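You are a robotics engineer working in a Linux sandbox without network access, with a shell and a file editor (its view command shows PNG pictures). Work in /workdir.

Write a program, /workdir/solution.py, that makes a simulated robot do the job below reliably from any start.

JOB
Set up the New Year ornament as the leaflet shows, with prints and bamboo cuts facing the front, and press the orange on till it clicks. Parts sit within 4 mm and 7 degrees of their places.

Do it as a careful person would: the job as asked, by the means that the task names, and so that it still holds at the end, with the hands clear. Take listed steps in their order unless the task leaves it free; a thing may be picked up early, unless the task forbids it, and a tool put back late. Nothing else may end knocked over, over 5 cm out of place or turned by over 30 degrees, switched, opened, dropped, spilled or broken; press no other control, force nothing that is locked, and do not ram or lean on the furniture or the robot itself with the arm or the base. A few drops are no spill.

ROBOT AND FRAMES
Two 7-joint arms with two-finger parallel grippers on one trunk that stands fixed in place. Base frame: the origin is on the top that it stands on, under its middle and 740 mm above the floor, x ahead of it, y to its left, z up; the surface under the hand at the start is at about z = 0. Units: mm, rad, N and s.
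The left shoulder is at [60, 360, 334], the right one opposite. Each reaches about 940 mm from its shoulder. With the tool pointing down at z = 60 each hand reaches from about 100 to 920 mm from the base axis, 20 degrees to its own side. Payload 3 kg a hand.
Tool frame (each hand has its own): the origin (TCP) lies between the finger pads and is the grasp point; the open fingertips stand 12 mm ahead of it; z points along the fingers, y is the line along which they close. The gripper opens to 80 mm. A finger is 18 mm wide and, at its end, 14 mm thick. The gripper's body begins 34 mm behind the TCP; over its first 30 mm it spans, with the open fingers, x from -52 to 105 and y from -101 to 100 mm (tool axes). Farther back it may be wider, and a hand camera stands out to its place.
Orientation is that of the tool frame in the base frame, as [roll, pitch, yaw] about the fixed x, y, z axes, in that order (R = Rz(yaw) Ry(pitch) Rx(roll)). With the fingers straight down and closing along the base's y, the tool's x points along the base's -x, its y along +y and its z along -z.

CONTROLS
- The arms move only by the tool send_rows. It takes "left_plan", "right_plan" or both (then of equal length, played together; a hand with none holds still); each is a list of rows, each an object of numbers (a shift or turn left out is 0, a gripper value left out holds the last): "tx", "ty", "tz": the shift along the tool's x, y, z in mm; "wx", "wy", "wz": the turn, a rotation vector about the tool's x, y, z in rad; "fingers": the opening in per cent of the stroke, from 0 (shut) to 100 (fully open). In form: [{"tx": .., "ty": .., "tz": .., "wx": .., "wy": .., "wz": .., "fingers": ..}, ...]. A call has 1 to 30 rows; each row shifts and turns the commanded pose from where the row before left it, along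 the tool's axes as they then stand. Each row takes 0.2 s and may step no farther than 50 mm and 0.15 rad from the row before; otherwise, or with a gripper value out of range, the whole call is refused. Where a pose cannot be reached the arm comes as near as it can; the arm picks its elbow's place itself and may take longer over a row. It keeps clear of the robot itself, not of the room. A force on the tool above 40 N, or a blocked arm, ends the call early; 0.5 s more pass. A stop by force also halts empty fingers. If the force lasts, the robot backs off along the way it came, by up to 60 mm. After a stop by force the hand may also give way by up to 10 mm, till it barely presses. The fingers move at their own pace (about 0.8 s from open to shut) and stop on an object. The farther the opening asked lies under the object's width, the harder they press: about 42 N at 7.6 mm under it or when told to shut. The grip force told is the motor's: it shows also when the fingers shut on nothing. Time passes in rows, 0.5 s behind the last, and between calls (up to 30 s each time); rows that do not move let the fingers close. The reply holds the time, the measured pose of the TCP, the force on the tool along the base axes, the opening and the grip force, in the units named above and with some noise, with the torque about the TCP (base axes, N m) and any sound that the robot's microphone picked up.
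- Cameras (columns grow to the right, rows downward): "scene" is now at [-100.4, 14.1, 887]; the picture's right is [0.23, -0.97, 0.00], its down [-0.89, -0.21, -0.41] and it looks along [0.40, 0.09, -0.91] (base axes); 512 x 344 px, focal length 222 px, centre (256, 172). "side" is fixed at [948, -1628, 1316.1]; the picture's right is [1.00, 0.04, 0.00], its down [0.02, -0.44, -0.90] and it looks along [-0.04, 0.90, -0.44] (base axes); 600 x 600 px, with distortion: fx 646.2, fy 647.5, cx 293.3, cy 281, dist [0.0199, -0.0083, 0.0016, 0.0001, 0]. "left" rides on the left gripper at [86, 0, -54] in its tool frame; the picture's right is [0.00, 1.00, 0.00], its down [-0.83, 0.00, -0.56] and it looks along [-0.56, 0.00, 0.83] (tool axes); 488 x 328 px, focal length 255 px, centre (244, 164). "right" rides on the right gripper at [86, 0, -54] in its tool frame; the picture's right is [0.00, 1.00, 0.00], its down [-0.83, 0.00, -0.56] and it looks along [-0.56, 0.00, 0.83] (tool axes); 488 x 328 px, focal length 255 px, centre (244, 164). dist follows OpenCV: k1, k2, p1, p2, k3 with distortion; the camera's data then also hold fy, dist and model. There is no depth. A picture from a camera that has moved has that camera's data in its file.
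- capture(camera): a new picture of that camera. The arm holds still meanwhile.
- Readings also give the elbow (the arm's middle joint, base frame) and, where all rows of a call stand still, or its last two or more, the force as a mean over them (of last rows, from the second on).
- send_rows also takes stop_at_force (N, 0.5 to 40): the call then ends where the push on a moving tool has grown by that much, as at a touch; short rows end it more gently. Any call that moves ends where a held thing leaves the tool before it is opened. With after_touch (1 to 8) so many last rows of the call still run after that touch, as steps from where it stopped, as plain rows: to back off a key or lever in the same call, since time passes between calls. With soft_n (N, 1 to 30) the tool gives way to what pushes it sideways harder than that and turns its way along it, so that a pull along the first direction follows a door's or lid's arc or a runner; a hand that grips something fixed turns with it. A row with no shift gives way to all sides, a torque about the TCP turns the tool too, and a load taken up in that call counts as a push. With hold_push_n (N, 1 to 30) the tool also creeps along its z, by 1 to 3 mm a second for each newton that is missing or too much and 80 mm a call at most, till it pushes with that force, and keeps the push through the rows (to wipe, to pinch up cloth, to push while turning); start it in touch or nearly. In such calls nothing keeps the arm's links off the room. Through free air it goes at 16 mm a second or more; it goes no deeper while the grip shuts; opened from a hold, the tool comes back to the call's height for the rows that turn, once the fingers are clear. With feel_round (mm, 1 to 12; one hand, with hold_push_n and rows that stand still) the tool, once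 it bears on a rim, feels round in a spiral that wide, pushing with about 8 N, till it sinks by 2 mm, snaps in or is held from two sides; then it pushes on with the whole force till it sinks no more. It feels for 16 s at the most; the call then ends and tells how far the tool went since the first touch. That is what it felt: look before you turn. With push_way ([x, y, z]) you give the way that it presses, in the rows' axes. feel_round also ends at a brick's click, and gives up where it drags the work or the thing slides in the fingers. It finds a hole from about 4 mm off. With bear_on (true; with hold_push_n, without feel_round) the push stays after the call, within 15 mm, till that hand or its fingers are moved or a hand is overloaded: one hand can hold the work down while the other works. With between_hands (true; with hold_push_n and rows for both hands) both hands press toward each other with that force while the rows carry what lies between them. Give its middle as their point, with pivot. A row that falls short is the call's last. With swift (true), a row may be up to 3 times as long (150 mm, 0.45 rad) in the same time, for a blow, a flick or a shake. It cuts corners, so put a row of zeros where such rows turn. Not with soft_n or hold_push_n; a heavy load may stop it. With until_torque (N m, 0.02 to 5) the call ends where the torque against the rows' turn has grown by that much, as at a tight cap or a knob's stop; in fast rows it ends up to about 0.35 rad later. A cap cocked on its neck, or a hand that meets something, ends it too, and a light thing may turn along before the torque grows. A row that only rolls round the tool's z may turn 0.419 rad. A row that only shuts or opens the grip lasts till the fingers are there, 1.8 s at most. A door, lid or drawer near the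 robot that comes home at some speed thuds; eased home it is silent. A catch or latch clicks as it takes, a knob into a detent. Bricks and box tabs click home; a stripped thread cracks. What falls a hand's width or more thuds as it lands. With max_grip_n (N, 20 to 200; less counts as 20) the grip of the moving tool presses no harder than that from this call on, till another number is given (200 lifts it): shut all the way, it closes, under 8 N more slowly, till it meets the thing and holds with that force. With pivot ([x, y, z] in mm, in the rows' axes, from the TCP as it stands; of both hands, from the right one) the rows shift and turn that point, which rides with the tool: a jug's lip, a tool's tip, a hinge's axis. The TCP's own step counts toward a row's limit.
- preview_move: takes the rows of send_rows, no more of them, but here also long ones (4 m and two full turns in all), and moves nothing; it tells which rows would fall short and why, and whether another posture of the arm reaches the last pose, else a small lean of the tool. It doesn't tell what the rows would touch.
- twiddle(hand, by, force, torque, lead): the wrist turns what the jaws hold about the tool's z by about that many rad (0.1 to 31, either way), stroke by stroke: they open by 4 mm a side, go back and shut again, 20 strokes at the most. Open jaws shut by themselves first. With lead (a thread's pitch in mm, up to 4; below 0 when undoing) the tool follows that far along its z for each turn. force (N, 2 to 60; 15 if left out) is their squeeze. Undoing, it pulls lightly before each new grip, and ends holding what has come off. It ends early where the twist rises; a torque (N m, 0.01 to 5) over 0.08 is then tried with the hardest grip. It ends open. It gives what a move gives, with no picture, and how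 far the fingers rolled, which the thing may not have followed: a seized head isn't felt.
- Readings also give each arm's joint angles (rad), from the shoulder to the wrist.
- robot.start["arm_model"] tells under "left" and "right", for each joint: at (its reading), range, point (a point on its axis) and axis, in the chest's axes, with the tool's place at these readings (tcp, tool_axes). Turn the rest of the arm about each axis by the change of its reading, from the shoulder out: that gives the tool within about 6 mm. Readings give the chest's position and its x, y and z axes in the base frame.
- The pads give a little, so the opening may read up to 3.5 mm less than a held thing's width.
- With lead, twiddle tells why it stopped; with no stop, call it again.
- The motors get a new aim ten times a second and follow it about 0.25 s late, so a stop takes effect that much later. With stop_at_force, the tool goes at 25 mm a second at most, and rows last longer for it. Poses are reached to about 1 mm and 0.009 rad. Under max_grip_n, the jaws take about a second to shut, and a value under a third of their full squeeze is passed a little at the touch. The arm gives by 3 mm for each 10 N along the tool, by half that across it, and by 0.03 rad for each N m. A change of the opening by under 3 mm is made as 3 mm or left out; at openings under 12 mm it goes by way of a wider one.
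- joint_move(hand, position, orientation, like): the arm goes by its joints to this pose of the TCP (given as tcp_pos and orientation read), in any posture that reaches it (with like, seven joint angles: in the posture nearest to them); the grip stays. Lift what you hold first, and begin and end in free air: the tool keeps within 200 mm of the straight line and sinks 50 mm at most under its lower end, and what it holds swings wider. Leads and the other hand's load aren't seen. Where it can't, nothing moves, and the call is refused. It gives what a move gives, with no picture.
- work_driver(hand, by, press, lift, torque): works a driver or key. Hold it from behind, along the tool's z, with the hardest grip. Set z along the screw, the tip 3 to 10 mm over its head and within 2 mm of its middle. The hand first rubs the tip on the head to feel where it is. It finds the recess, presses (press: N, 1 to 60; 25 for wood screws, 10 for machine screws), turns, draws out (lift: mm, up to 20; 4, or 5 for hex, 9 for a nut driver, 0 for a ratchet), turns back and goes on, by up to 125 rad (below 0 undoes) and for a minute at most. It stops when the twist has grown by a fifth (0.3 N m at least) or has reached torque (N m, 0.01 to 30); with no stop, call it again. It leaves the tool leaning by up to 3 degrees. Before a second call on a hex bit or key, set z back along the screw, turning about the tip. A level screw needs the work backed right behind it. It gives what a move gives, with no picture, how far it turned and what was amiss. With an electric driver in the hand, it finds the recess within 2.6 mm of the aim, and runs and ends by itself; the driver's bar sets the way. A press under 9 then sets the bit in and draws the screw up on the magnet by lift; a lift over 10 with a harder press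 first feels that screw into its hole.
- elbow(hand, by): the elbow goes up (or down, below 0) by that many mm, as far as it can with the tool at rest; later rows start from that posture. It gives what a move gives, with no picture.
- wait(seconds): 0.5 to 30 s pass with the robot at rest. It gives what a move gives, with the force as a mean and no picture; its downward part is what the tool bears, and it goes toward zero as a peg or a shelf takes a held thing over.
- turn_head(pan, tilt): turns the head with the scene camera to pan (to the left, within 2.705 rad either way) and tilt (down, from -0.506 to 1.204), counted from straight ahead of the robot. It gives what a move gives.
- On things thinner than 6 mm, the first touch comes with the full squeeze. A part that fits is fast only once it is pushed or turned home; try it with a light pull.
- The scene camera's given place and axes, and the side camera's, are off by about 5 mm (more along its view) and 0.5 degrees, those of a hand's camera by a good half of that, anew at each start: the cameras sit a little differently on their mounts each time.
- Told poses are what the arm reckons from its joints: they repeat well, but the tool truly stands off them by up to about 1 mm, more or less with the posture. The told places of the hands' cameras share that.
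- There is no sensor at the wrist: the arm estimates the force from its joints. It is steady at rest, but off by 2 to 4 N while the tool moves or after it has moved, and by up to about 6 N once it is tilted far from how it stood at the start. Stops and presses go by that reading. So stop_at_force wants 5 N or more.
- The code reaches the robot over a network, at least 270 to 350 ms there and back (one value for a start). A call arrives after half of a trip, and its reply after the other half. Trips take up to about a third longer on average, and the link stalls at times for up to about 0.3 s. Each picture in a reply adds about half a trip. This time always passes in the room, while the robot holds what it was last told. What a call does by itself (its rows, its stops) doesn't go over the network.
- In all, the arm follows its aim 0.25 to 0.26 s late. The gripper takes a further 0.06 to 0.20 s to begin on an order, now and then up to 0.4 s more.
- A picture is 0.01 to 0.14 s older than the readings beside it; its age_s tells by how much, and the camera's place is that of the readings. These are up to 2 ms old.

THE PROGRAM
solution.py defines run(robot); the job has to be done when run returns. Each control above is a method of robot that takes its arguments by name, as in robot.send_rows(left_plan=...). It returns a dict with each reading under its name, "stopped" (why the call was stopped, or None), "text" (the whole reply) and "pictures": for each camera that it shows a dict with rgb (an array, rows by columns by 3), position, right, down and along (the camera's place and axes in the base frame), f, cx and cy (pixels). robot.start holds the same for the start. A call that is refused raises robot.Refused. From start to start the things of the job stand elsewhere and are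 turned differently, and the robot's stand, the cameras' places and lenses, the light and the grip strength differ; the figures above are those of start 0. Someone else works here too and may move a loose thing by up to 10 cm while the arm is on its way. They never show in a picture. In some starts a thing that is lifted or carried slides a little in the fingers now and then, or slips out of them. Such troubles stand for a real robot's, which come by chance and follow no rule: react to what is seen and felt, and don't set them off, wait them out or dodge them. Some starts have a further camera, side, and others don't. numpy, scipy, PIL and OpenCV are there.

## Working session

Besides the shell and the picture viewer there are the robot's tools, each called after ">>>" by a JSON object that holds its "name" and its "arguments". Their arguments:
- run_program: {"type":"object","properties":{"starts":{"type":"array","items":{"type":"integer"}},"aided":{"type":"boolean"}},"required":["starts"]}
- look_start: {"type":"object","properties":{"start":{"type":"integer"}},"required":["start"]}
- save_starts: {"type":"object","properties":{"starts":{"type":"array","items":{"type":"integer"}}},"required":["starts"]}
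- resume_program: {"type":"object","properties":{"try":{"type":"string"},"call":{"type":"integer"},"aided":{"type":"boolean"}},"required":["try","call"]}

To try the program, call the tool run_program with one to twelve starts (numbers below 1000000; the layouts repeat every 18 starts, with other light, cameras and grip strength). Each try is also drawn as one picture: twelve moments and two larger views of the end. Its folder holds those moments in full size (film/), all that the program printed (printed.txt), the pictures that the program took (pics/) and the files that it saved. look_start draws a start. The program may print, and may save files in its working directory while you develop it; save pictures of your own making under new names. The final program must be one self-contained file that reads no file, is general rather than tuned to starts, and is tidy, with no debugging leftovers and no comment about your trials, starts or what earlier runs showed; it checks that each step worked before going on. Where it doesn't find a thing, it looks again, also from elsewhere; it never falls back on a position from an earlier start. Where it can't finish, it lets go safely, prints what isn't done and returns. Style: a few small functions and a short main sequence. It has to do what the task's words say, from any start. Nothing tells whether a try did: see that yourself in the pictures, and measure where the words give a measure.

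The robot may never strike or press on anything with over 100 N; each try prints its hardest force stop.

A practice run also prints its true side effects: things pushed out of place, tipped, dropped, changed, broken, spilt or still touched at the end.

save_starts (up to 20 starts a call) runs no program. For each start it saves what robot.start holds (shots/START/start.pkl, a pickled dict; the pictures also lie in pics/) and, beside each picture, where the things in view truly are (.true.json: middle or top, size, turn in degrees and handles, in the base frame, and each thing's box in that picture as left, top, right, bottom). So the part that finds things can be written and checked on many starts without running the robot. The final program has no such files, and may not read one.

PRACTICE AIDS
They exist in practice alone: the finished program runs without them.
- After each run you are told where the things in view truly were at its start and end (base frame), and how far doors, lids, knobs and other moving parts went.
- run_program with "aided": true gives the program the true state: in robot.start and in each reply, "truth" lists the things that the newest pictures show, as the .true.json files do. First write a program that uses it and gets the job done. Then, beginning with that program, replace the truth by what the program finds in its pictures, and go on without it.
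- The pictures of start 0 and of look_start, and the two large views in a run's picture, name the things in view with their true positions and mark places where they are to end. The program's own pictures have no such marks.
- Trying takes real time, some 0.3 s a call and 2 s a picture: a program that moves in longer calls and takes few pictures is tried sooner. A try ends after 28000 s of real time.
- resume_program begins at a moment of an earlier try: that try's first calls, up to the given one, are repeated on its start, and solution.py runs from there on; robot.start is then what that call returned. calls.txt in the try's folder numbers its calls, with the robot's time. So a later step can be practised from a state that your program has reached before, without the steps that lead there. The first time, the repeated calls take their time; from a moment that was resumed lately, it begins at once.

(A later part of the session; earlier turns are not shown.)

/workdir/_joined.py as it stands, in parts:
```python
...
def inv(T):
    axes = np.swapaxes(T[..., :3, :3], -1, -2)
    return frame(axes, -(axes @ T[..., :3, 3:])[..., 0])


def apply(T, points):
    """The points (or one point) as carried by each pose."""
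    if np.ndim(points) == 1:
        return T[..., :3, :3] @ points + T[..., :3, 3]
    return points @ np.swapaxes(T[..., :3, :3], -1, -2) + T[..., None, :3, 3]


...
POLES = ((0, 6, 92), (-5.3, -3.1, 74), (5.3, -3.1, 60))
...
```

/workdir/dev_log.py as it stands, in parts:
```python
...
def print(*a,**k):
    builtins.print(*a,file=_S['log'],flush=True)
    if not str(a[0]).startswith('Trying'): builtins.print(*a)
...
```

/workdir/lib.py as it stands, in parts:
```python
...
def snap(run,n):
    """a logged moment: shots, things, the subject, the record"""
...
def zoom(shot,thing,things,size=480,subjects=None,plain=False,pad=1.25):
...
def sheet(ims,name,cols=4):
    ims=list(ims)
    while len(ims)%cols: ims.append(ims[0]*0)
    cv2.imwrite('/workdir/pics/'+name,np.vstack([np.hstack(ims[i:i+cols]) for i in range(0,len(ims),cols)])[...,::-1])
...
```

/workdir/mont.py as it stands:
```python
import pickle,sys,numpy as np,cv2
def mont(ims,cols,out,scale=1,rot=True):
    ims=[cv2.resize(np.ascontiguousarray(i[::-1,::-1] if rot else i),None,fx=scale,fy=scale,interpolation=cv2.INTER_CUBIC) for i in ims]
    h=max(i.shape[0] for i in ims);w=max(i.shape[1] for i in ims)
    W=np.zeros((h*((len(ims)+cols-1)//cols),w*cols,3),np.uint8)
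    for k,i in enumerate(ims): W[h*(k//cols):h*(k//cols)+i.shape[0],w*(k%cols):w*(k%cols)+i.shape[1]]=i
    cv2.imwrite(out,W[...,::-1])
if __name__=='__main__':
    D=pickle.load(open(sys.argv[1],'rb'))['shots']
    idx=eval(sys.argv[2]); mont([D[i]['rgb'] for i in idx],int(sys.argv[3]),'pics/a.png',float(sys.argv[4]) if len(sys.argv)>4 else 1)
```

>>> {"name": "run_program", "arguments": {"starts": [93,94,95,96,99,100,101,102,104,105,107,108]}}

```text
start 93: the program ran to its end; ended at 1684 s after 905 calls; force stops 0; side effects: none; picture: runs/027_start93/film.png
truly, at the start (base frame, mm): lacquer board middle [419.0, 36.0, 16.0], turned 2.0 degrees; offering stand foot middle [341.0, 309.0, 22.0], turned 145.0 degrees; offering tray middle [328.0, 468.0, 15.0], turned -136.0 degrees; large mochi middle [307.0, 188.0, 17.0], turned 45.0 degrees; small mochi middle [110.0, 137.0, 15.0], turned 126.0 degrees; straw tub middle [237.0, -293.0, 17.0], turned 50.0 degrees; bamboo bundle middle [310.0, -104.0, 50.0], turned -63.0 degrees; straw tub middle [187.0, 113.0, 17.0], turned -147.0 degrees; bamboo bundle middle [282.0, -237.0, 50.0], turned -143.0 degrees; sake barrel middle [352.0, -226.0, 18.0], turned 109.0 degrees; gold screen middle [533.0, -197.0, 71.0], turned -73.0 degrees; red fan middle [461.0, -167.0, 61.0], turned -73.0 degrees; greeting plaque middle [493.0, -272.0, 41.0], turned -73.0 degrees; leaflet middle [701.0, 180.0, 133.0], turned -97.0 degrees; ornament holder middle [504.0, -206.0, 14.0], turned -73.0 degrees
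truly, at the end (base frame, mm): lacquer board middle [398.0, 48.0, 16.0], turned 2.0 degrees; offering stand foot middle [397.0, 48.0, 36.0], turned 92.0 degrees; offering tray middle [397.0, 49.0, 65.0], turned 2.0 degrees; large mochi middle [397.0, 44.0, 79.0], turned -163.0 degrees; small mochi middle [397.0, 43.0, 102.0], turned 56.0 degrees; straw tub middle [497.0, 70.0, 31.0], turned 81.0 degrees; bamboo bundle middle [297.0, 63.0, 69.0], turned 2.0 degrees; straw tub middle [297.0, 63.0, 31.0], turned 45.0 degrees; bamboo bundle middle [497.0, 70.0, 69.0], turned 3.0 degrees; sake barrel middle [479.0, 0.0, 32.0], turned 2.0 degrees; gold screen middle [396.0, 122.0, 77.0], turned 2.0 degrees; red fan middle [395.0, 87.0, 115.0], turned 2.0 degrees; greeting plaque middle [320.0, -6.0, 47.0], turned 2.0 degrees; toy orange middle [397.0, 43.0, 121.0], turned 104.0 degrees

start 94: the program ran to its end; ended at 1688 s after 844 calls; force stops 0; side effects: none; picture: runs/027_start94/film.png
truly, at the start (base frame, mm): lacquer board middle [353.0, 9.0, 16.0], turned -87.0 degrees; offering stand foot middle [506.0, 79.0, 22.0], turned -170.0 degrees; offering tray middle [195.0, 221.0, 15.0], turned 91.0 degrees; large mochi middle [372.0, 398.0, 17.0], turned 150.0 degrees; small mochi middle [192.0, 66.0, 15.0], turned -141.0 degrees; straw tub middle [164.0, -22.0, 17.0], turned -158.0 degrees; bamboo bundle middle [330.0, -241.0, 50.0], turned -43.0 degrees; straw tub middle [233.0, -364.0, 17.0], turned 155.0 degrees; bamboo bundle middle [446.0, -254.0, 50.0], turned -94.0 degrees; sake barrel middle [392.0, -361.0, 18.0], turned -64.0 degrees; gold screen middle [579.0, -315.0, 71.0], turned -78.0 degrees; red fan middle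 [510.0, -279.0, 61.0], turned -78.0 degrees; greeting plaque middle [533.0, -387.0, 41.0], turned -78.0 degrees; toy orange middle [445.0, 335.0, 12.0], turned -91.0 degrees; ornament holder middle [550.0, -322.0, 14.0], turned -78.0 degrees; leaflet middle [671.0, 174.0, 133.0], turned -87.0 degrees
truly, at the end (base frame, mm): lacquer board middle [353.0, 9.0, 16.0], turned -87.0 degrees; offering stand foot middle [353.0, 9.0, 36.0], turned -87.0 degrees; offering tray middle [353.0, 9.0, 65.0], turned -87.0 degrees; large mochi middle [348.0, 8.0, 79.0], turned -143.0 degrees; small mochi middle [347.0, 9.0, 102.0], turned 0.0 degrees; straw tub middle [366.0, 109.0, 31.0], turned -103.0 degrees; bamboo bundle middle [376.0, -90.0, 69.0], turned -86.0 degrees; straw tub middle [376.0, -90.0, 31.0], turned 2.0 degrees; bamboo bundle middle [366.0, 109.0, 69.0], turned -87.0 degrees; sake barrel middle [307.0, -74.0, 32.0], turned -86.0 degrees; gold screen middle [423.0, 13.0, 77.0], turned -87.0 degrees; red fan middle [391.0, 11.0, 115.0], turned -87.0 degrees; greeting plaque middle [296.0, 86.0, 47.0], turned -87.0 degrees; toy orange middle [347.0, 9.0, 121.0], turned 93.0 degrees

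start 95: the program ran to its end; ended at 1971 s after 1087 calls; force stops 0; side effects: none; picture: runs/027_start95/film.png
truly, at the start (base frame, mm): lacquer board middle [324.0, -8.0, 16.0], turned -176.0 degrees; offering stand foot middle [169.0, 168.0, 22.0], turned 64.0 degrees; offering tray middle [470.0, 459.0, 15.0], turned -174.0 degrees; large mochi middle [260.0, 241.0, 17.0], turned -11.0 degrees; straw tub middle [255.0, -370.0, 17.0], turned 30.0 degrees; bamboo bundle middle [299.0, -151.0, 50.0], turned -63.0 degrees; straw tub middle [258.0, -210.0, 17.0], turned 136.0 degrees; bamboo bundle middle [312.0, -245.0, 50.0], turned -164.0 degrees; sake barrel middle [75.0, -72.0, 18.0], turned -105.0 degrees; gold screen middle [479.0, -311.0, 71.0], turned -101.0 degrees; red fan middle [429.0, -251.0, 61.0], turned -101.0 degrees; greeting plaque middle [409.0, -359.0, 41.0], turned -101.0 degrees; leaflet middle [627.0, 110.0, 133.0], turned -93.0 degrees; ornament holder middle [450.0, -306.0, 14.0], turned -101.0 degrees
truly, at the end (base frame, mm): lacquer board middle [324.0, -7.0, 16.0], turned -176.0 degrees; offering stand foot middle [325.0, -7.0, 36.0], turned 96.0 degrees; offering tray middle [325.0, -7.0, 65.0], turned -172.0 degrees; large mochi middle [324.0, -3.0, 79.0], turned 47.0 degrees; small mochi middle [324.0, -3.0, 102.0], turned -159.0 degrees; straw tub middle [426.0, -18.0, 31.0], turned 26.0 degrees; bamboo bundle middle [224.0, -32.0, 69.0], turned -176.0 degrees; straw tub middle [225.0, -32.0, 31.0], turned 119.0 degrees; bamboo bundle middle [425.0, -18.0, 69.0], turned -178.0 degrees; sake barrel middle [241.0, 37.0, 32.0], turned -176.0 degrees; gold screen middle [329.0, -77.0, 77.0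], turned -176.0 degrees; red fan middle [330.0, -45.0, 115.0], turned -171.0 degrees; greeting plaque middle [400.0, 50.0, 47.0], turned -176.0 degrees; toy orange middle [324.0, -3.0, 121.0], turned -111.0 degrees

start 96: the program ran to its end; ended at 1903 s after 977 calls; force stops 0; side effects: none; picture: runs/027_start96/film.png
truly, at the start (base frame, mm): lacquer board middle [377.0, 174.0, 16.0], turned -86.0 degrees; offering stand foot middle [506.0, 522.0, 22.0], turned -122.0 degrees; offering tray middle [331.0, 576.0, 15.0], turned 15.0 degrees; large mochi middle [532.0, 59.0, 17.0], turned -12.0 degrees; small mochi middle [441.0, 656.0, 15.0], turned -106.0 degrees; straw tub middle [150.0, 169.0, 17.0], turned 74.0 degrees; bamboo bundle middle [279.0, -7.0, 50.0], turned -77.0 degrees; straw tub middle [214.0, 248.0, 17.0], turned 172.0 degrees; bamboo bundle middle [274.0, -56.0, 50.0], turned -151.0 degrees; sake barrel middle [539.0, -136.0, 18.0], turned 100.0 degrees; gold screen middle [469.0, -139.0, 71.0], turned -92.0 degrees; red fan middle [411.0, -86.0, 61.0], turned -92.0 degrees; greeting plaque middle [406.0, -196.0, 41.0], turned -92.0 degrees; toy orange middle [517.0, 339.0, 12.0], turned 47.0 degrees; leaflet middle [711.0, 379.0, 133.0], turned -92.0 degrees; ornament holder middle [439.0, -138.0, 14.0], turned -92.0 degrees
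truly, at the end (base frame, mm): lacquer board middle [484.0, 347.0, 16.0], turned -7.0 degrees; offering stand foot middle [484.0, 348.0, 36.0], turned -97.0 degrees; offering tray middle [484.0, 348.0, 65.0], turned -7.0 degrees; large mochi middle [484.0, 344.0, 79.0], turned 95.0 degrees; small mochi middle [485.0, 345.0, 102.0], turned 65.0 degrees; straw tub middle [571.0, 318.0, 31.0], turned -101.0 degrees; bamboo bundle middle [388.0, 378.0, 69.0], turned -15.0 degrees; straw tub middle [388.0, 378.0, 31.0], turned 89.0 degrees; bamboo bundle middle [286.0, -72.0, 11.0], turned 114.0 degrees; sake barrel middle [539.0, -136.0, 18.0], turned 100.0 degrees; gold screen middle [491.0, 414.0, 77.0], turned -7.0 degrees; red fan middle [490.0, 389.0, 115.0], turned -7.0 degrees; greeting plaque middle [406.0, -196.0, 41.0], turned -92.0 degrees; toy orange middle [485.0, 345.0, 121.0], turned 45.0 degrees
Not done, as the bamboo is not where it was: bamboo, barrel, plaque

start 99: the program ran to its end; ended at 1458 s after 808 calls; force stops 0; side effects: none; picture: runs/027_start99/film.png
truly, at the start (base frame, mm): lacquer board middle [372.0, 83.0, 16.0], turned -95.0 degrees; offering stand foot middle [408.0, 307.0, 22.0], turned 36.0 degrees; offering tray middle [294.0, 426.0, 15.0], turned -108.0 degrees; large mochi middle [176.0, 218.0, 17.0], turned 171.0 degrees; small mochi middle [520.0, 82.0, 15.0], turned -13.0 degrees; straw tub middle [543.0, -4.0, 17.0], turned 116.0 degrees; bamboo bundle middle [405.0, -104.0, 50.0], turned -94.0 degrees; straw tub middle [157.0, 40.0, 17.0], turned 147.0 degrees; bamboo bundle middle [399.0, -237.0, 50.0], turned -141.0 degrees; sake barrel middle [353.0, -120.0, 18.0], turned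 -119.0 degrees; gold screen middle [586.0, -219.0, 71.0], turned -79.0 degrees; red fan middle [517.0, -181.0, 61.0], turned -79.0 degrees; greeting plaque middle [538.0, -289.0, 41.0], turned -79.0 degrees; toy orange middle [538.0, 243.0, 12.0], turned 75.0 degrees; leaflet middle [688.0, 298.0, 133.0], turned -90.0 degrees; ornament holder middle [556.0, -225.0, 14.0], turned -79.0 degrees
truly, at the end (base frame, mm): lacquer board middle [372.0, 83.0, 16.0], turned -95.0 degrees; offering stand foot middle [372.0, 83.0, 36.0], turned 84.0 degrees; offering tray middle [373.0, 84.0, 65.0], turned -96.0 degrees; large mochi middle [368.0, 85.0, 79.0], turned 93.0 degrees; small mochi middle [369.0, 85.0, 102.0], turned -140.0 degrees; straw tub middle [399.0, 181.0, 31.0], turned -163.0 degrees; bamboo bundle middle [380.0, -19.0, 69.0], turned -96.0 degrees; straw tub middle [381.0, -19.0, 31.0], turned 76.0 degrees; bamboo bundle middle [399.0, 182.0, 69.0], turned -94.0 degrees; sake barrel middle [315.0, 8.0, 32.0], turned -96.0 degrees; gold screen middle [442.0, 77.0, 77.0], turned -96.0 degrees; red fan middle [410.0, 80.0, 115.0], turned -95.0 degrees; greeting plaque middle [328.0, 168.0, 47.0], turned -95.0 degrees; toy orange middle [369.0, 85.0, 121.0], turned 60.0 degrees

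start 100: the program ran to its end; ended at 1345 s after 717 calls; force stops 0; side effects: none; picture: runs/027_start100/film.png
truly, at the start (base frame, mm): lacquer board middle [358.0, 68.0, 16.0], turned -19.0 degrees; offering stand foot middle [353.0, 278.0, 22.0], turned 171.0 degrees; large mochi middle [256.0, 257.0, 17.0], turned 129.0 degrees; small mochi middle [515.0, 283.0, 15.0], turned 34.0 degrees; straw tub middle [115.0, -174.0, 17.0], turned -88.0 degrees; bamboo bundle middle [329.0, -115.0, 50.0], turned -100.0 degrees; straw tub middle [201.0, -214.0, 17.0], turned 130.0 degrees; bamboo bundle middle [307.0, -180.0, 50.0], turned -163.0 degrees; sake barrel middle [575.0, -216.0, 18.0], turned 107.0 degrees; gold screen middle [482.0, -252.0, 71.0], turned -86.0 degrees; greeting plaque middle [426.0, -316.0, 41.0], turned -86.0 degrees; toy orange middle [442.0, 400.0, 12.0], turned -79.0 degrees; leaflet middle [683.0, 308.0, 133.0], turned -90.0 degrees; ornament holder middle [452.0, -254.0, 14.0], turned -86.0 degrees
truly, at the end (base frame, mm): lacquer board middle [358.0, 68.0, 16.0], turned -19.0 degrees; offering stand foot middle [358.0, 68.0, 36.0], turned 161.0 degrees; offering tray middle [358.0, 68.0, 65.0], turned -19.0 degrees; large mochi middle [357.0, 63.0, 79.0], turned 141.0 degrees; small mochi middle [357.0, 64.0, 102.0], turned -178.0 degrees; straw tub middle [458.0, 53.0, 31.0], turned -153.0 degrees; bamboo bundle middle [270.0, 118.0, 69.0], turned -20.0 degrees; straw tub middle [269.0, 118.0, 31.0], turned -102.0 degrees; bamboo bundle middle [458.0, 52.0, 69.0], turned -20.0 degrees; sake barrel middle [417.0, -5.0, 32.0], turned -20.0 degrees; gold screen middle [380.0, 135.0, 77.0], turned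 -19.0 degrees; red fan middle [371.0, 104.0, 115.0], turned -19.0 degrees; greeting plaque middle [266.0, 46.0, 47.0], turned -19.0 degrees; toy orange middle [357.0, 64.0, 121.0], turned 171.0 degrees

start 101: the program ran to its end; ended at 1792 s after 916 calls; force stops 0; side effects: none; picture: runs/027_start101/film.png
truly, at the start (base frame, mm): lacquer board middle [240.0, 138.0, 16.0], turned -171.0 degrees; offering stand foot middle [291.0, 340.0, 22.0], turned -172.0 degrees; offering tray middle [187.0, 552.0, 15.0], turned 25.0 degrees; large mochi middle [497.0, 379.0, 17.0], turned -125.0 degrees; small mochi middle [433.0, 203.0, 15.0], turned -1.0 degrees; straw tub middle [550.0, 90.0, 17.0], turned 2.0 degrees; bamboo bundle middle [286.0, -45.0, 50.0], turned -66.0 degrees; straw tub middle [133.0, -99.0, 17.0], turned 148.0 degrees; bamboo bundle middle [296.0, -136.0, 50.0], turned -94.0 degrees; sake barrel middle [194.0, -217.0, 18.0], turned -161.0 degrees; gold screen middle [467.0, -165.0, 71.0], turned -90.0 degrees; red fan middle [407.0, -115.0, 61.0], turned -90.0 degrees; greeting plaque middle [408.0, -225.0, 41.0], turned -90.0 degrees; toy orange middle [411.0, 439.0, 12.0], turned -159.0 degrees; leaflet middle [683.0, 274.0, 133.0], turned -91.0 degrees; ornament holder middle [437.0, -165.0, 14.0], turned -90.0 degrees
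truly, at the end (base frame, mm): lacquer board middle [266.0, 138.0, 16.0], turned -146.0 degrees; offering stand foot middle [265.0, 137.0, 36.0], turned -56.0 degrees; offering tray middle [265.0, 137.0, 65.0], turned -146.0 degrees; large mochi middle [263.0, 142.0, 79.0], turned 90.0 degrees; small mochi middle [262.0, 142.0, 102.0], turned 121.0 degrees; straw tub middle [359.0, 179.0, 31.0], turned -136.0 degrees; bamboo bundle middle [192.0, 66.0, 69.0], turned -147.0 degrees; straw tub middle [192.0, 66.0, 31.0], turned 23.0 degrees; bamboo bundle middle [359.0, 179.0, 69.0], turned -146.0 degrees; sake barrel middle [172.0, 134.0, 32.0], turned -143.0 degrees; gold screen middle [305.0, 80.0, 77.0], turned -146.0 degrees; red fan middle [287.0, 107.0, 115.0], turned -145.0 degrees; greeting plaque middle [303.0, 225.0, 47.0], turned -146.0 degrees; toy orange middle [262.0, 142.0, 121.0], turned 42.0 degrees

start 102: the program ran to its end; ended at 1680 s after 861 calls; force stops 0; side effects: none; picture: runs/027_start102/film.png
truly, at the start (base frame, mm): lacquer board middle [255.0, -71.0, 16.0], turned -6.0 degrees; offering stand foot middle [312.0, 96.0, 22.0], turned -29.0 degrees; offering tray middle [471.0, 392.0, 15.0], turned -35.0 degrees; large mochi middle [219.0, 293.0, 17.0], turned -119.0 degrees; small mochi middle [214.0, 101.0, 15.0], turned -134.0 degrees; straw tub middle [548.0, -237.0, 17.0], turned 55.0 degrees; bamboo bundle middle [379.0, -247.0, 50.0], turned -99.0 degrees; straw tub middle [159.0, -235.0, 17.0], turned -160.0 degrees; bamboo bundle middle [311.0, -265.0, 50.0], turned -137.0 degrees; sake barrel middle [562.0, -299.0, 18.0], turned -38.0 degrees; gold screen middle [490.0, -320.0, 71.0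], turned -90.0 degrees; red fan middle [430.0, -270.0, 61.0], turned -90.0 degrees; greeting plaque middle [430.0, -380.0, 41.0], turned -90.0 degrees; toy orange middle [399.0, 228.0, 12.0], turned 144.0 degrees; leaflet middle [586.0, 79.0, 133.0], turned -102.0 degrees; ornament holder middle [460.0, -320.0, 14.0], turned -90.0 degrees
truly, at the end (base frame, mm): lacquer board middle [292.0, -49.0, 16.0], turned -17.0 degrees; offering stand foot middle [292.0, -48.0, 36.0], turned -17.0 degrees; offering tray middle [292.0, -48.0, 65.0], turned -17.0 degrees; large mochi middle [291.0, -52.0, 79.0], turned -177.0 degrees; small mochi middle [291.0, -51.0, 102.0], turned 118.0 degrees; straw tub middle [202.0, -2.0, 31.0], turned 4.0 degrees; bamboo bundle middle [202.0, -2.0, 69.0], turned -18.0 degrees; straw tub middle [393.0, -62.0, 31.0], turned 130.0 degrees; bamboo bundle middle [394.0, -61.0, 69.0], turned -17.0 degrees; sake barrel middle [354.0, -121.0, 32.0], turned -17.0 degrees; gold screen middle [314.0, 18.0, 77.0], turned -17.0 degrees; red fan middle [305.0, -9.0, 115.0], turned -17.0 degrees; greeting plaque middle [201.0, -74.0, 47.0], turned -17.0 degrees; toy orange middle [291.0, -51.0, 121.0], turned 128.0 degrees

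start 104: the program ran to its end; ended at 1938 s after 899 calls; force stops 0; side effects: none; picture: runs/027_start104/film.png
truly, at the start (base frame, mm): lacquer board middle [357.0, -121.0, 16.0], turned 8.0 degrees; offering stand foot middle [200.0, 58.0, 22.0], turned 104.0 degrees; offering tray middle [418.0, 266.0, 15.0], turned -113.0 degrees; large mochi middle [511.0, 97.0, 17.0], turned -157.0 degrees; small mochi middle [249.0, 212.0, 15.0], turned 32.0 degrees; straw tub middle [203.0, -354.0, 17.0], turned 108.0 degrees; bamboo bundle middle [300.0, -344.0, 50.0], turned -29.0 degrees; straw tub middle [260.0, -544.0, 17.0], turned -3.0 degrees; bamboo bundle middle [275.0, -409.0, 50.0], turned -140.0 degrees; sake barrel middle [182.0, -544.0, 18.0], turned 143.0 degrees; gold screen middle [488.0, -381.0, 71.0], turned -98.0 degrees; red fan middle [436.0, -323.0, 61.0], turned -98.0 degrees; greeting plaque middle [420.0, -432.0, 41.0], turned -98.0 degrees; toy orange middle [307.0, 67.0, 12.0], turned -58.0 degrees; leaflet middle [702.0, 88.0, 133.0], turned -89.0 degrees; ornament holder middle [458.0, -377.0, 14.0], turned -98.0 degrees
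truly, at the end (base frame, mm): lacquer board middle [358.0, -121.0, 16.0], turned 8.0 degrees; offering stand foot middle [358.0, -121.0, 36.0], turned 7.0 degrees; offering tray middle [359.0, -120.0, 65.0], turned 7.0 degrees; large mochi middle [360.0, -126.0, 79.0], turned 142.0 degrees; small mochi middle [325.0, -97.0, 86.0], turned 103.0 degrees; straw tub middle [203.0, -354.0, 17.0], turned 108.0 degrees; bamboo bundle middle [300.0, -344.0, 50.0], turned -29.0 degrees; straw tub middle [260.0, -544.0, 17.0], turned -3.0 degrees; bamboo bundle middle [275.0, -409.0, 50.0], turned -140.0 degrees; sake barrel middle [182.0, -544.0, 18.0], turned 143.0 degrees; gold screen middle [349.0, -52.0, 77.0], turned 8.0 degrees; red fan middle [354.0, -83.0, 115.0], turned 6.0 degrees; greeting plaque middle [419.0, -432.0, 41.0], turned -98.0 degrees; toy orange middle [307.0, 67.0, 12.0], turned -58.0 degrees
Not done, as no hand has room for the small mochi: small mochi, orange, tub, tub, bamboo, bamboo, barrel, plaque

start 105: the program ran to its end; ended at 1670 s after 886 calls; force stops 0; side effects: none; picture: runs/027_start105/film.png
truly, at the start (base frame, mm): lacquer board middle [320.0, 130.0, 16.0], turned -90.0 degrees; offering stand foot middle [259.0, 329.0, 22.0], turned -177.0 degrees; offering tray middle [307.0, 603.0, 15.0], turned 138.0 degrees; large mochi middle [466.0, 192.0, 17.0], turned -35.0 degrees; small mochi middle [463.0, 580.0, 15.0], turned -173.0 degrees; straw tub middle [230.0, -271.0, 17.0], turned 6.0 degrees; bamboo bundle middle [331.0, -82.0, 50.0], turned -88.0 degrees; straw tub middle [186.0, 132.0, 17.0], turned -46.0 degrees; bamboo bundle middle [397.0, -155.0, 50.0], turned -97.0 degrees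; sake barrel middle [185.0, -11.0, 18.0], turned -171.0 degrees; gold screen middle [503.0, -168.0, 71.0], turned -91.0 degrees; red fan middle [444.0, -117.0, 61.0], turned -91.0 degrees; greeting plaque middle [442.0, -227.0, 41.0], turned -91.0 degrees; toy orange middle [381.0, 342.0, 12.0], turned -165.0 degrees; ornament holder middle [473.0, -167.0, 14.0], turned -91.0 degrees; leaflet middle [634.0, 353.0, 133.0], turned -86.0 degrees
truly, at the end (base frame, mm): lacquer board middle [320.0, 130.0, 16.0], turned -90.0 degrees; offering stand foot middle [320.0, 130.0, 36.0], turned 180.0 degrees; offering tray middle [319.0, 129.0, 65.0], turned -90.0 degrees; large mochi middle [315.0, 130.0, 79.0], turned -176.0 degrees; small mochi middle [315.0, 130.0, 102.0], turned 127.0 degrees; straw tub middle [338.0, 30.0, 31.0], turned 168.0 degrees; bamboo bundle middle [339.0, 30.0, 69.0], turned -89.0 degrees; straw tub middle [339.0, 229.0, 31.0], turned -69.0 degrees; bamboo bundle middle [338.0, 230.0, 69.0], turned -90.0 degrees; sake barrel middle [270.0, 50.0, 32.0], turned -89.0 degrees; gold screen middle [388.0, 130.0, 77.0], turned -90.0 degrees; red fan middle [357.0, 128.0, 115.0], turned -90.0 degrees; greeting plaque middle [268.0, 210.0, 47.0], turned -90.0 degrees; toy orange middle [315.0, 130.0, 121.0], turned 142.0 degrees

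start 107: the program ran to its end; ended at 1734 s after 924 calls; force stops 1, the hardest at 45 N; side effects: none; picture: runs/027_start107/film.png
truly, at the start (base frame, mm): lacquer board middle [353.0, 12.0, 16.0], turned -94.0 degrees; offering stand foot middle [540.0, -51.0, 22.0], turned -125.0 degrees; offering tray middle [501.0, 324.0, 15.0], turned 105.0 degrees; large mochi middle [138.0, 168.0, 17.0], turned -64.0 degrees; small mochi middle [521.0, 54.0, 15.0], turned -51.0 degrees; straw tub middle [273.0, -323.0, 17.0], turned -1.0 degrees; bamboo bundle middle [244.0, -257.0, 50.0], turned -41.0 degrees; straw tub middle [231.0, -416.0, 17.0], turned 146.0 degrees; bamboo bundle middle [414.0, -345.0, 50.0], turned -103.0 degrees; sake barrel middle [151.0, 24.0, 18.0], turned 114.0 degrees; gold screen middle [565.0, -241.0, 71.0], turned -80.0 degrees; red fan middle [497.0, -202.0, 61.0], turned -80.0 degrees; greeting plaque middle [516.0, -310.0, 41.0], turned -80.0 degrees; toy orange middle [371.0, 318.0, 12.0], turned -45.0 degrees; leaflet middle [710.0, 145.0, 133.0], turned -93.0 degrees; ornament holder middle [535.0, -246.0, 14.0], turned -80.0 degrees
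truly, at the end (base frame, mm): lacquer board middle [353.0, 12.0, 16.0], turned -94.0 degrees; offering stand foot middle [353.0, 11.0, 36.0], turned 176.0 degrees; offering tray middle [353.0, 11.0, 65.0], turned -94.0 degrees; large mochi middle [348.0, 10.0, 79.0], turned -160.0 degrees; small mochi middle [349.0, 10.0, 102.0], turned 120.0 degrees; straw tub middle [378.0, 110.0, 31.0], turned 44.0 degrees; bamboo bundle middle [364.0, -89.0, 69.0], turned -94.0 degrees; straw tub middle [364.0, -89.0, 31.0], turned 7.0 degrees; bamboo bundle middle [377.0, 110.0, 69.0], turned -93.0 degrees; sake barrel middle [297.0, -64.0, 32.0], turned -94.0 degrees; gold screen middle [422.0, 6.0, 77.0], turned -94.0 degrees; red fan middle [388.0, 8.0, 115.0], turned -94.0 degrees; greeting plaque middle [307.0, 95.0, 47.0], turned -94.0 degrees; toy orange middle [349.0, 10.0, 121.0], turned 147.0 degrees

start 108: the program ran to its end; ended at 1597 s after 864 calls; force stops 0; side effects: none; picture: runs/027_start108/film.png
truly, at the start (base frame, mm): lacquer board middle [237.0, 103.0, 16.0], turned 134.0 degrees; offering stand foot middle [373.0, 465.0, 22.0], turned -117.0 degrees; offering tray middle [219.0, 346.0, 15.0], turned 119.0 degrees; large mochi middle [464.0, 295.0, 17.0], turned -24.0 degrees; small mochi middle [248.0, 544.0, 15.0], turned -31.0 degrees; straw tub middle [586.0, -82.0, 17.0], turned -31.0 degrees; bamboo bundle middle [274.0, -147.0, 50.0], turned -79.0 degrees; straw tub middle [298.0, -339.0, 17.0], turned -119.0 degrees; bamboo bundle middle [233.0, -220.0, 50.0], turned -162.0 degrees; sake barrel middle [577.0, -204.0, 18.0], turned 145.0 degrees; gold screen middle [486.0, -228.0, 71.0], turned -87.0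 degrees; red fan middle [423.0, -181.0, 61.0], turned -87.0 degrees; greeting plaque middle [429.0, -291.0, 41.0], turned -87.0 degrees; toy orange middle [440.0, 376.0, 12.0], turned -154.0 degrees; leaflet middle [677.0, 204.0, 133.0], turned -102.0 degrees; ornament holder middle [456.0, -230.0, 14.0], turned -87.0 degrees
truly, at the end (base frame, mm): lacquer board middle [250.0, 81.0, 16.0], turned 109.0 degrees; offering stand foot middle [250.0, 81.0, 36.0], turned 18.0 degrees; offering tray middle [251.0, 81.0, 65.0], turned 108.0 degrees; large mochi middle [257.0, 83.0, 79.0], turned 47.0 degrees; small mochi middle [257.0, 83.0, 102.0], turned -108.0 degrees; straw tub middle [265.0, -19.0, 31.0], turned -15.0 degrees; bamboo bundle middle [266.0, -19.0, 69.0], turned 109.0 degrees; straw tub middle [201.0, 170.0, 31.0], turned -30.0 degrees; bamboo bundle middle [201.0, 170.0, 69.0], turned 108.0 degrees; sake barrel middle [270.0, 173.0, 32.0], turned 109.0 degrees; gold screen middle [184.0, 58.0, 77.0], turned 109.0 degrees; red fan middle [215.0, 69.0, 115.0], turned 107.0 degrees; greeting plaque middle [325.0, 23.0, 47.0], turned 109.0 degrees; toy orange middle [257.0, 83.0, 121.0], turned 20.0 degrees
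```

```bash
cd /workdir && grep -v guesses runs/027_start96/log.txt | cut -c1-210 | awk '/tub verify/ {n++} n>=2' | head -70
```

```text
103 c585 t1373 tub verify merit 1.29 r0.89/365 l0.86/171 miss [0.4 0.6 0.2 0. ]  
104 c592 t1384 bamboo study merit 1.26 r0.90/264 miss   
105 c597 t1392 bamboo study merit 1.15 r0.88/198 miss   
106 c605 t1406 bamboo take merit 1.01 l0.74/271 miss   
107 c608 t1408 bamboo take merit 1.00 l0.74/290 miss   
108 c611 t1413 bamboo take merit 1.01 l0.75/512 miss   
109 c612 t1415 bamboo gripped left 18.9 of 19.5 pitch 50 cost 15  miss   
110 c621 t1433 bamboo watch merit 1.15 l0.83/361 miss [  0.2 101.4   0.7   0.9]  slip [-0.  0.  0.  0.  0.  0.]
111 c630 t1453 bamboo watch merit 1.10 l0.95/291 r0.93/160 miss [ 0.3 49.   0.2  0.1]  slip [ 0.1  0.  -0.  -0.  -0.  -0. ]
112 c634 t1460 bamboo watch merit 1.14 l0.96/319 r0.93/143 miss [ 0.3 33.3  0.1  0. ]  slip [ 0.1  0.  -0.1 -0.  -0.1 -0. ]
113 c636 t1468 bamboo inserted False [-0.3 -2.1  2. ]  miss   
114 c639 t1472 bamboo watch merit 1.04 l0.96/369 r0.87/101 miss [0.4 0.3 0.2 0.1]  slip [ 0.1  0.  -0.1 -0.  -0.1 -0. ]
115 c645 t1479 bamboo verify merit 1.26 l0.94/324 r0.97/155 miss [ 0.6 -0.1  0.3  0.3]  
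116 c655 t1492 bamboo study merit 1.20 l0.86/286 miss   
117 c662 t1502 bamboo take merit 0.95 l0.82/264 miss   
118 c665 t1504 bamboo take merit 0.89 l0.78/293 miss   
119 c668 t1508 bamboo take merit 0.89 l0.70/431 miss   
120 c669 t1510 bamboo gripped left 19.6 of 20.3 pitch 50 cost 9  miss   
        TROUBLE the bamboo is not where it was c672
Trying again, as the bamboo is not where it was.
        find bamboo 1.20 [ -0.4  -0.9  -0.1 301.7 -44.2  13.3] 
        examine bamboo 1.16 [ -0.4  -0.9  -0.1 301.4 -43.2  12.4] 
121 c693 t1576 bamboo found again  miss   
122 c700 t1593 bamboo take merit 1.20 l0.74/236 miss   
123 c703 t1597 bamboo take merit 0.96 l0.78/432 miss   
124 c706 t1601 bamboo take merit 1.14 l0.92/529 miss   
125 c707 t1604 bamboo gripped left 9.6 of 20.8 pitch 60 cost 19  miss   
        TROUBLE the bamboo is not where it was c708
Trying again, as the bamboo is not where it was.
        find bamboo 1.19 [ -0.4  -0.9  -0.  301.6 -42.   12.5] 
        examine bamboo 1.13 [ -0.4  -0.9  -0.  302.  -42.1  12.7] 
126 c731 t1661 bamboo found again  miss   
    REFUSED right from [2.13, -1.13, -1.52, 2.79, -1.49, 1.06, -2.38] to [2.25, -1.24, -1.69, 2.87, -1.69, 0.59, -1.17] other [-1.49, -0.4, -0.0, 1.9, -0.0, 1.5, -0.8] room 0.32824252182646774 load None joint_m
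    REFUSED right from [2.13, -1.13, -1.52, 2.79, -1.49, 1.06, -2.38] to [2.19, -1.18, -1.61, 2.83, -1.59, 0.82, -1.78] other [-1.49, -0.4, -0.0, 1.9, -0.0, 1.5, -0.8] room 11.030276817494496 load None joint_mo
    REFUSED right from [2.16, -1.1, -1.56, 2.82, -1.52, 0.89, -2.08] to [2.19, -1.18, -1.61, 2.83, -1.59, 0.82, -1.78] other [-1.49, -0.4, -0.0, 1.9, -0.0, 1.5, -0.8] room 11.030276817494496 load None joint_mov
        TROUBLE joint_move was refused: it found no way there; nothing moved c736
Trying again, as joint_move was refused: it found no way there; nothing moved.
127 c745 t1682 bamboo take merit 1.08 r0.65/323 miss   
128 c748 t1686 bamboo take merit 1.06 r0.77/426 miss   
129 c751 t1689 bamboo take merit 1.10 r0.88/475 miss   
130 c752 t1691 bamboo gripped right 9.6 of 20.3 pitch 60 cost 9  miss   
        TROUBLE the bamboo is not where it was c753
Trying again, as the bamboo is not where it was.
        find bamboo 1.17 [ -0.4  -0.9  -0.  297.4 -37.6  12.8] 
        examine bamboo 1.17 [ -0.4  -0.9  -0.  297.9 -37.6  11.2] 
131 c773 t1747 bamboo found again  miss   
    REFUSED right from [1.42, -0.49, -1.29, 2.71, -1.89, 0.46, 1.04] to [2.02, -0.55, -1.57, 2.88, -2.27, 0.28, 1.39] other [-1.49, -0.4, -0.0, 1.9, -0.0, 1.5, -0.8] room 4.011783820072395 load None joint_move 
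    REFUSED right from [1.72, -0.53, -1.44, 2.79, -2.07, 0.38, 1.21] to [2.02, -0.55, -1.57, 2.88, -2.27, 0.28, 1.39] other [-1.49, -0.4, -0.0, 1.9, -0.0, 1.5, -0.8] room 4.011783820072395 load None joint_move 
    REFUSED right from [1.87, -0.57, -1.51, 2.84, -2.16, 0.36, 1.28] to [2.02, -0.55, -1.57, 2.88, -2.27, 0.28, 1.39] other [-1.49, -0.4, -0.0, 1.9, -0.0, 1.5, -0.8] room 4.011783820072395 load None joint_move 
132 c790 t1772 bamboo take merit 1.16 r0.76/292 miss   
133 c793 t1776 bamboo take merit 0.92 r0.75/419 miss   
134 c796 t1778 bamboo take merit 0.90 r0.81/483 miss   
135 c797 t1780 bamboo gripped right 11.8 of 19.6 pitch 60 cost 14  miss   
        TROUBLE the bamboo is not where it was c798
Trying again, as the bamboo is not where it was.
        find bamboo 1.18 [ -0.5  -0.8  -0.1 301.7 -36.6  11.9] 
        examine bamboo 1.16 [ -0.5  -0.8  -0.  301.5 -36.6  10.8] 
136 c820 t1820 bamboo found again  miss   
137 c824 t1828 bamboo take merit 1.22 l0.81/270 miss   
138 c827 t1832 bamboo take merit 0.96 l0.78/448 miss   
139 c830 t1835 bamboo take merit 1.07 l0.86/526 miss   
140 c831 t1837 bamboo gripped left 9.6 of 20.9 pitch 60 cost 14  miss   
        TROUBLE the bamboo is not where it was c832
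Trying again, as the bamboo is not where it was.
        find bamboo 1.15 [ -0.5  -0.8  -0.  299.  -33.8  11.3] 
        examine bamboo 1.28 [ -0.5  -0.8  -0.  298.6 -33.8  10.8] 
141 c850 t1886 bamboo found again  miss   
    REFUSED right from [-1.18, 0.53, 1.71, 2.7, -2.3, 0.4, 1.57] to [-1.13, 0.5, 1.68, 2.89, -2.26, 0.34, 1.62] other [-1.49, -0.4, -0.0, 1.9, -0.0, 1.5, -0.8] room 4.028296552357091 load None joint_move was re
    REFUSED right from [-1.15, 0.58, 1.67, 2.81, -2.25, 0.42, 1.52] to [-1.13, 0.5, 1.68, 2.89, -2.26, 0.34, 1.62] other [-1.49, -0.4, -0.0, 1.9, -0.0, 1.5, -0.8] room 4.028296552357091 load None joint_move was
    REFUSED right from [-1.14, 0.52, 1.68, 2.85, -2.26, 0.36, 1.6] to [-1.13, 0.5, 1.68, 2.89, -2.26, 0.34, 1.62] other [-1.49, -0.4, -0.0, 1.9, -0.0, 1.5, -0.8] room 4.028296552357091 load None joint_move was 
```

View /workdir/runs/027_start96/film.png

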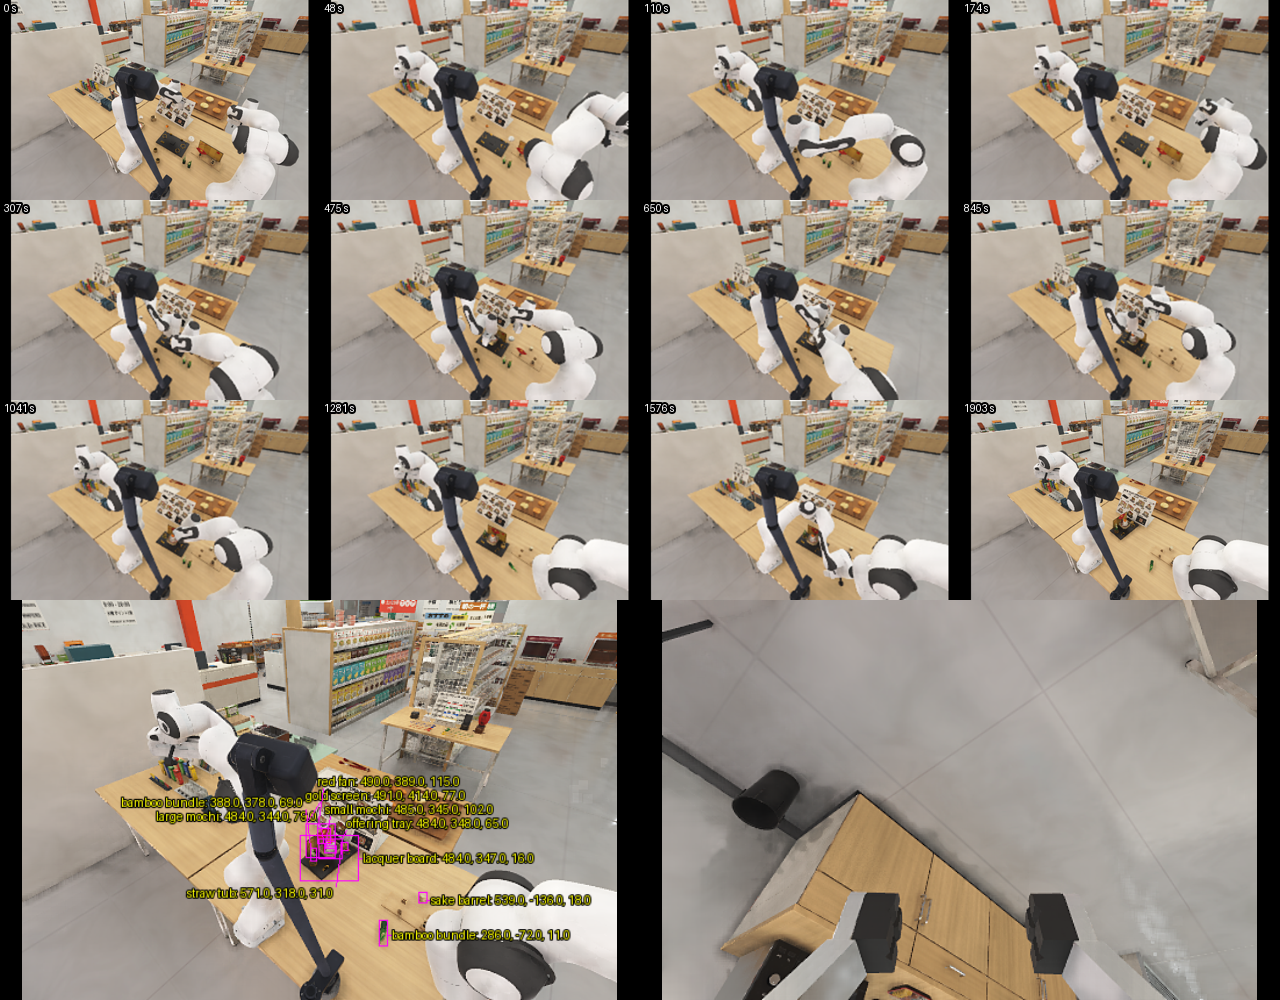

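```bash
cd /workdir && grep -v guesses runs/027_start96/log.txt | cut -c1-190 | awk '/^141 / {n++} n>=1' | tail -n +5; cat pv.py; ls runs/027_start96/pics | tail -3; ls runs/027_start96/film
```

```text
142 c865 t1905 bamboo take merit 1.21 r0.75/284 miss   
143 c868 t1908 bamboo take merit 1.00 r0.76/415 miss   
144 c871 t1911 bamboo take merit 1.18 r0.91/451 miss   
145 c872 t1913 bamboo gripped right 9.2 of 19.6 pitch 60 cost 16  miss   
        TROUBLE the bamboo is not where it was c873
Trying again, as the bamboo is not where it was.
        find bamboo 1.08 [ -0.5  -0.9  -0.1 291.2 -30.4  18.5] 
        examine bamboo 1.20 [ -0.5  -0.8  -0.1 293.5 -31.1  13.2] 
146 c895 t1982 bamboo found again  miss   
147 c904 t2000 bamboo take merit 1.14 r0.74/267 miss   
148 c907 t2004 bamboo take merit 0.98 r0.77/442 miss   
149 c910 t2007 bamboo take merit 1.08 r0.89/505 miss   
150 c911 t2009 bamboo gripped right 9.6 of 20.9 pitch 60 cost 19  miss   
        TROUBLE the bamboo is not where it was c912
Trying again, as the bamboo is not where it was.
        find bamboo 1.20 [ -0.5  -0.8  -0.  291.9 -30.1  12. ] 
        examine bamboo 1.27 [ -0.5  -0.8  -0.  292.1 -30.2  12.6] 
151 c930 t2043 bamboo found again  miss   
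152 c935 t2052 bamboo take merit 1.13 r0.71/280 miss   
153 c938 t2056 bamboo take merit 1.04 r0.76/408 miss   
154 c941 t2058 bamboo take merit 1.17 r0.91/443 miss   
155 c942 t2060 bamboo gripped right 9.6 of 19.6 pitch 60 cost 12  miss   
        TROUBLE the bamboo is not where it was c943
Trying again, as the bamboo is not where it was.
        find bamboo 1.22 [ -0.5  -0.8  -0.  289.5 -28.2  12.1] 
        examine bamboo 1.26 [ -0.5  -0.8  -0.  289.9 -28.3  12.6] 
156 c961 t2094 bamboo found again  miss   
157 c966 t2103 bamboo take merit 1.14 l0.73/287 miss   
158 c969 t2107 bamboo take merit 0.98 l0.74/409 miss   
159 c972 t2110 bamboo take merit 1.17 l0.92/457 miss   
160 c973 t2112 bamboo gripped left 9.6 of 19.6 pitch 60 cost 12  miss   
        TROUBLE the bamboo is not where it was c974
Not done, as the bamboo is not where it was: bamboo, barrel, plaque
"""pv.py run from to [cols scale]: the program's pictures between two picture numbers, as pics/a.png"""
import sys,glob,cv2,numpy as np
from mont import mont
run,a,b=sys.argv[1],int(sys.argv[2]),int(sys.argv[3]); ims=[]
for f in sorted(glob.glob(f'runs/{run}/pics/*.png'),key=lambda f:int(f.split('/')[-1].split('_')[0])):
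    n=int(f.split('/')[-1].split('_')[0])
    if a<=n<=b:
        im=np.ascontiguousarray(cv2.imread(f)[::-1,::-1,::-1]); cv2.putText(im,f.split('/')[-1][:-4],(4,20),0,0.7,(255,0,255),2); ims.append(im)
mont(ims,int(sys.argv[4]) if len(sys.argv)>4 else 4,'pics/a.png',float(sys.argv[5]) if len(sys.argv)>5 else 0.8,rot=False)
992_right.png
995_right.json
995_right.png
00_0s.png
01_48s.png
02_110s.png
03_174s.png
04_307s.png
05_475s.png
06_650s.png
07_845s.png
08_1041s.png
09_1281s.png
10_1576s.png
11_1903s.png
```

```bash
cd /workdir && export OMP_NUM_THREADS=1 OPENBLAS_NUM_THREADS=1 && cat > t78.py <<'E'
from lib import *
ims=[]
for n in (124,129,134,139,144,149,154,159):
    shots,things,thing,D=snap('027_start96',n); s=shots[0]; H=inv(thing.T)@s.rec['tool']
    print(n,'tcp',s.rec['tool'][:3,3],'z',s.rec['tool'][:3,2],'y',s.rec['tool'][:3,1],'in part',H[:3,3],'poles z',apply(thing.T,np.array([[x,y,56] for x,y,_ in POLES]))[:,2],'poles in tool',apply(inv(H),np.array([[x,y,56] for x,y,_ in POLES]))[:,1:].round(1).tolist())
    ims.append(zoom(s,thing,things,size=400,pad=1.0))
sheet(ims,'a.png',4)
E
python t78.py; grep -n "lying\|def grasps" src/*.py; grep -h "bamboo gripped" runs/02[3-7]*/log.txt | awk '$9>=60 || $9<=-40' | cut -c1-100
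```

```text
124 tcp [ 276.4 -102.7   22.8] z [ 0.23  0.51 -0.83] y [-0.92  0.39 -0.02] in part [-13.06  -4.54  63.73] poles z [ 7.67 15.56  5.53] poles in tool [[-5.5, 17.6], [1.3, 10.6], [4.9, 19.3]]
129 tcp [276.5 -99.8  22. ] z [ 0.12  0.51 -0.85] y [-0.91  0.4   0.11] in part [-5.9  -9.13 62.86] poles z [ 6.3 16.8 10.9] poles in tool [[-5.2, 16.8], [-3.4, 7.7], [4.7, 13.7]]
134 tcp [270.4 -94.7  21.1] z [ 0.26  0.45 -0.86] y [-0.91  0.4  -0.07] in part [-3.54 -9.92 62.94] poles z [ 6.09 16.6  10.65] poles in tool [[-5.0, 16.9], [-5.0, 7.8], [4.2, 12.4]]
139 tcp [267.2 -92.3  24. ] z [ 0.24  0.48 -0.84] y [-0.84  0.54  0.07] in part [-12.07  -7.18  64.2 ] poles z [ 7.03 16.49  7.7 ] poles in tool [[-5.4, 18.9], [-0.2, 10.9], [5.1, 18.9]]
144 tcp [263.8 -87.7  24.7] z [ 0.32  0.41 -0.85] y [-0.84  0.53 -0.06] in part [ -5.92 -12.32  63.46] poles z [ 6.29 16.8  10.95] poles in tool [[-4.0, 20.0], [-4.1, 10.9], [5.1, 15.5]]
149 tcp [260.1 -87.3  23.9] z [ 0.24  0.48 -0.84] y [-0.84  0.53  0.07] in part [-11.89  -6.9   64.8 ] poles z [ 7.22 16.69  7.92] poles in tool [[-5.2, 18.9], [0.0, 11.0], [5.3, 18.9]]
154 tcp [256.1 -83.2  25. ] z [ 0.32  0.41 -0.85] y [-0.84  0.53 -0.06] in part [ -5.92 -12.57  63.6 ] poles z [ 6.37 16.88 11.02] poles in tool [[-4.2, 20.3], [-4.2, 11.2], [5.0, 15.8]]
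159 tcp [252.8 -81.1  24.5] z [ 0.33  0.41 -0.85] y [-0.84  0.54 -0.07] in part [ -5.23 -12.84  63.85] poles z [ 6.06 16.57 10.74] poles in tool [[-4.7, 20.4], [-4.9, 11.2], [4.4, 15.8]]
src/h_grasp.py:10:def grasps(kind, lying):
src/h_grasp.py:15:             dislike + back / 3 + lying * max(abs(pitch - 10) - 40, 0) / 2,
src/h_grasp.py:18:            for heading in headings for pitch in range(-170, 190, 10) for back in range(0, 1 + 16 * lying, 4)]
src/i_job.py:85:    lying = not thing.standing()
src/i_job.py:88:    if lying:
```

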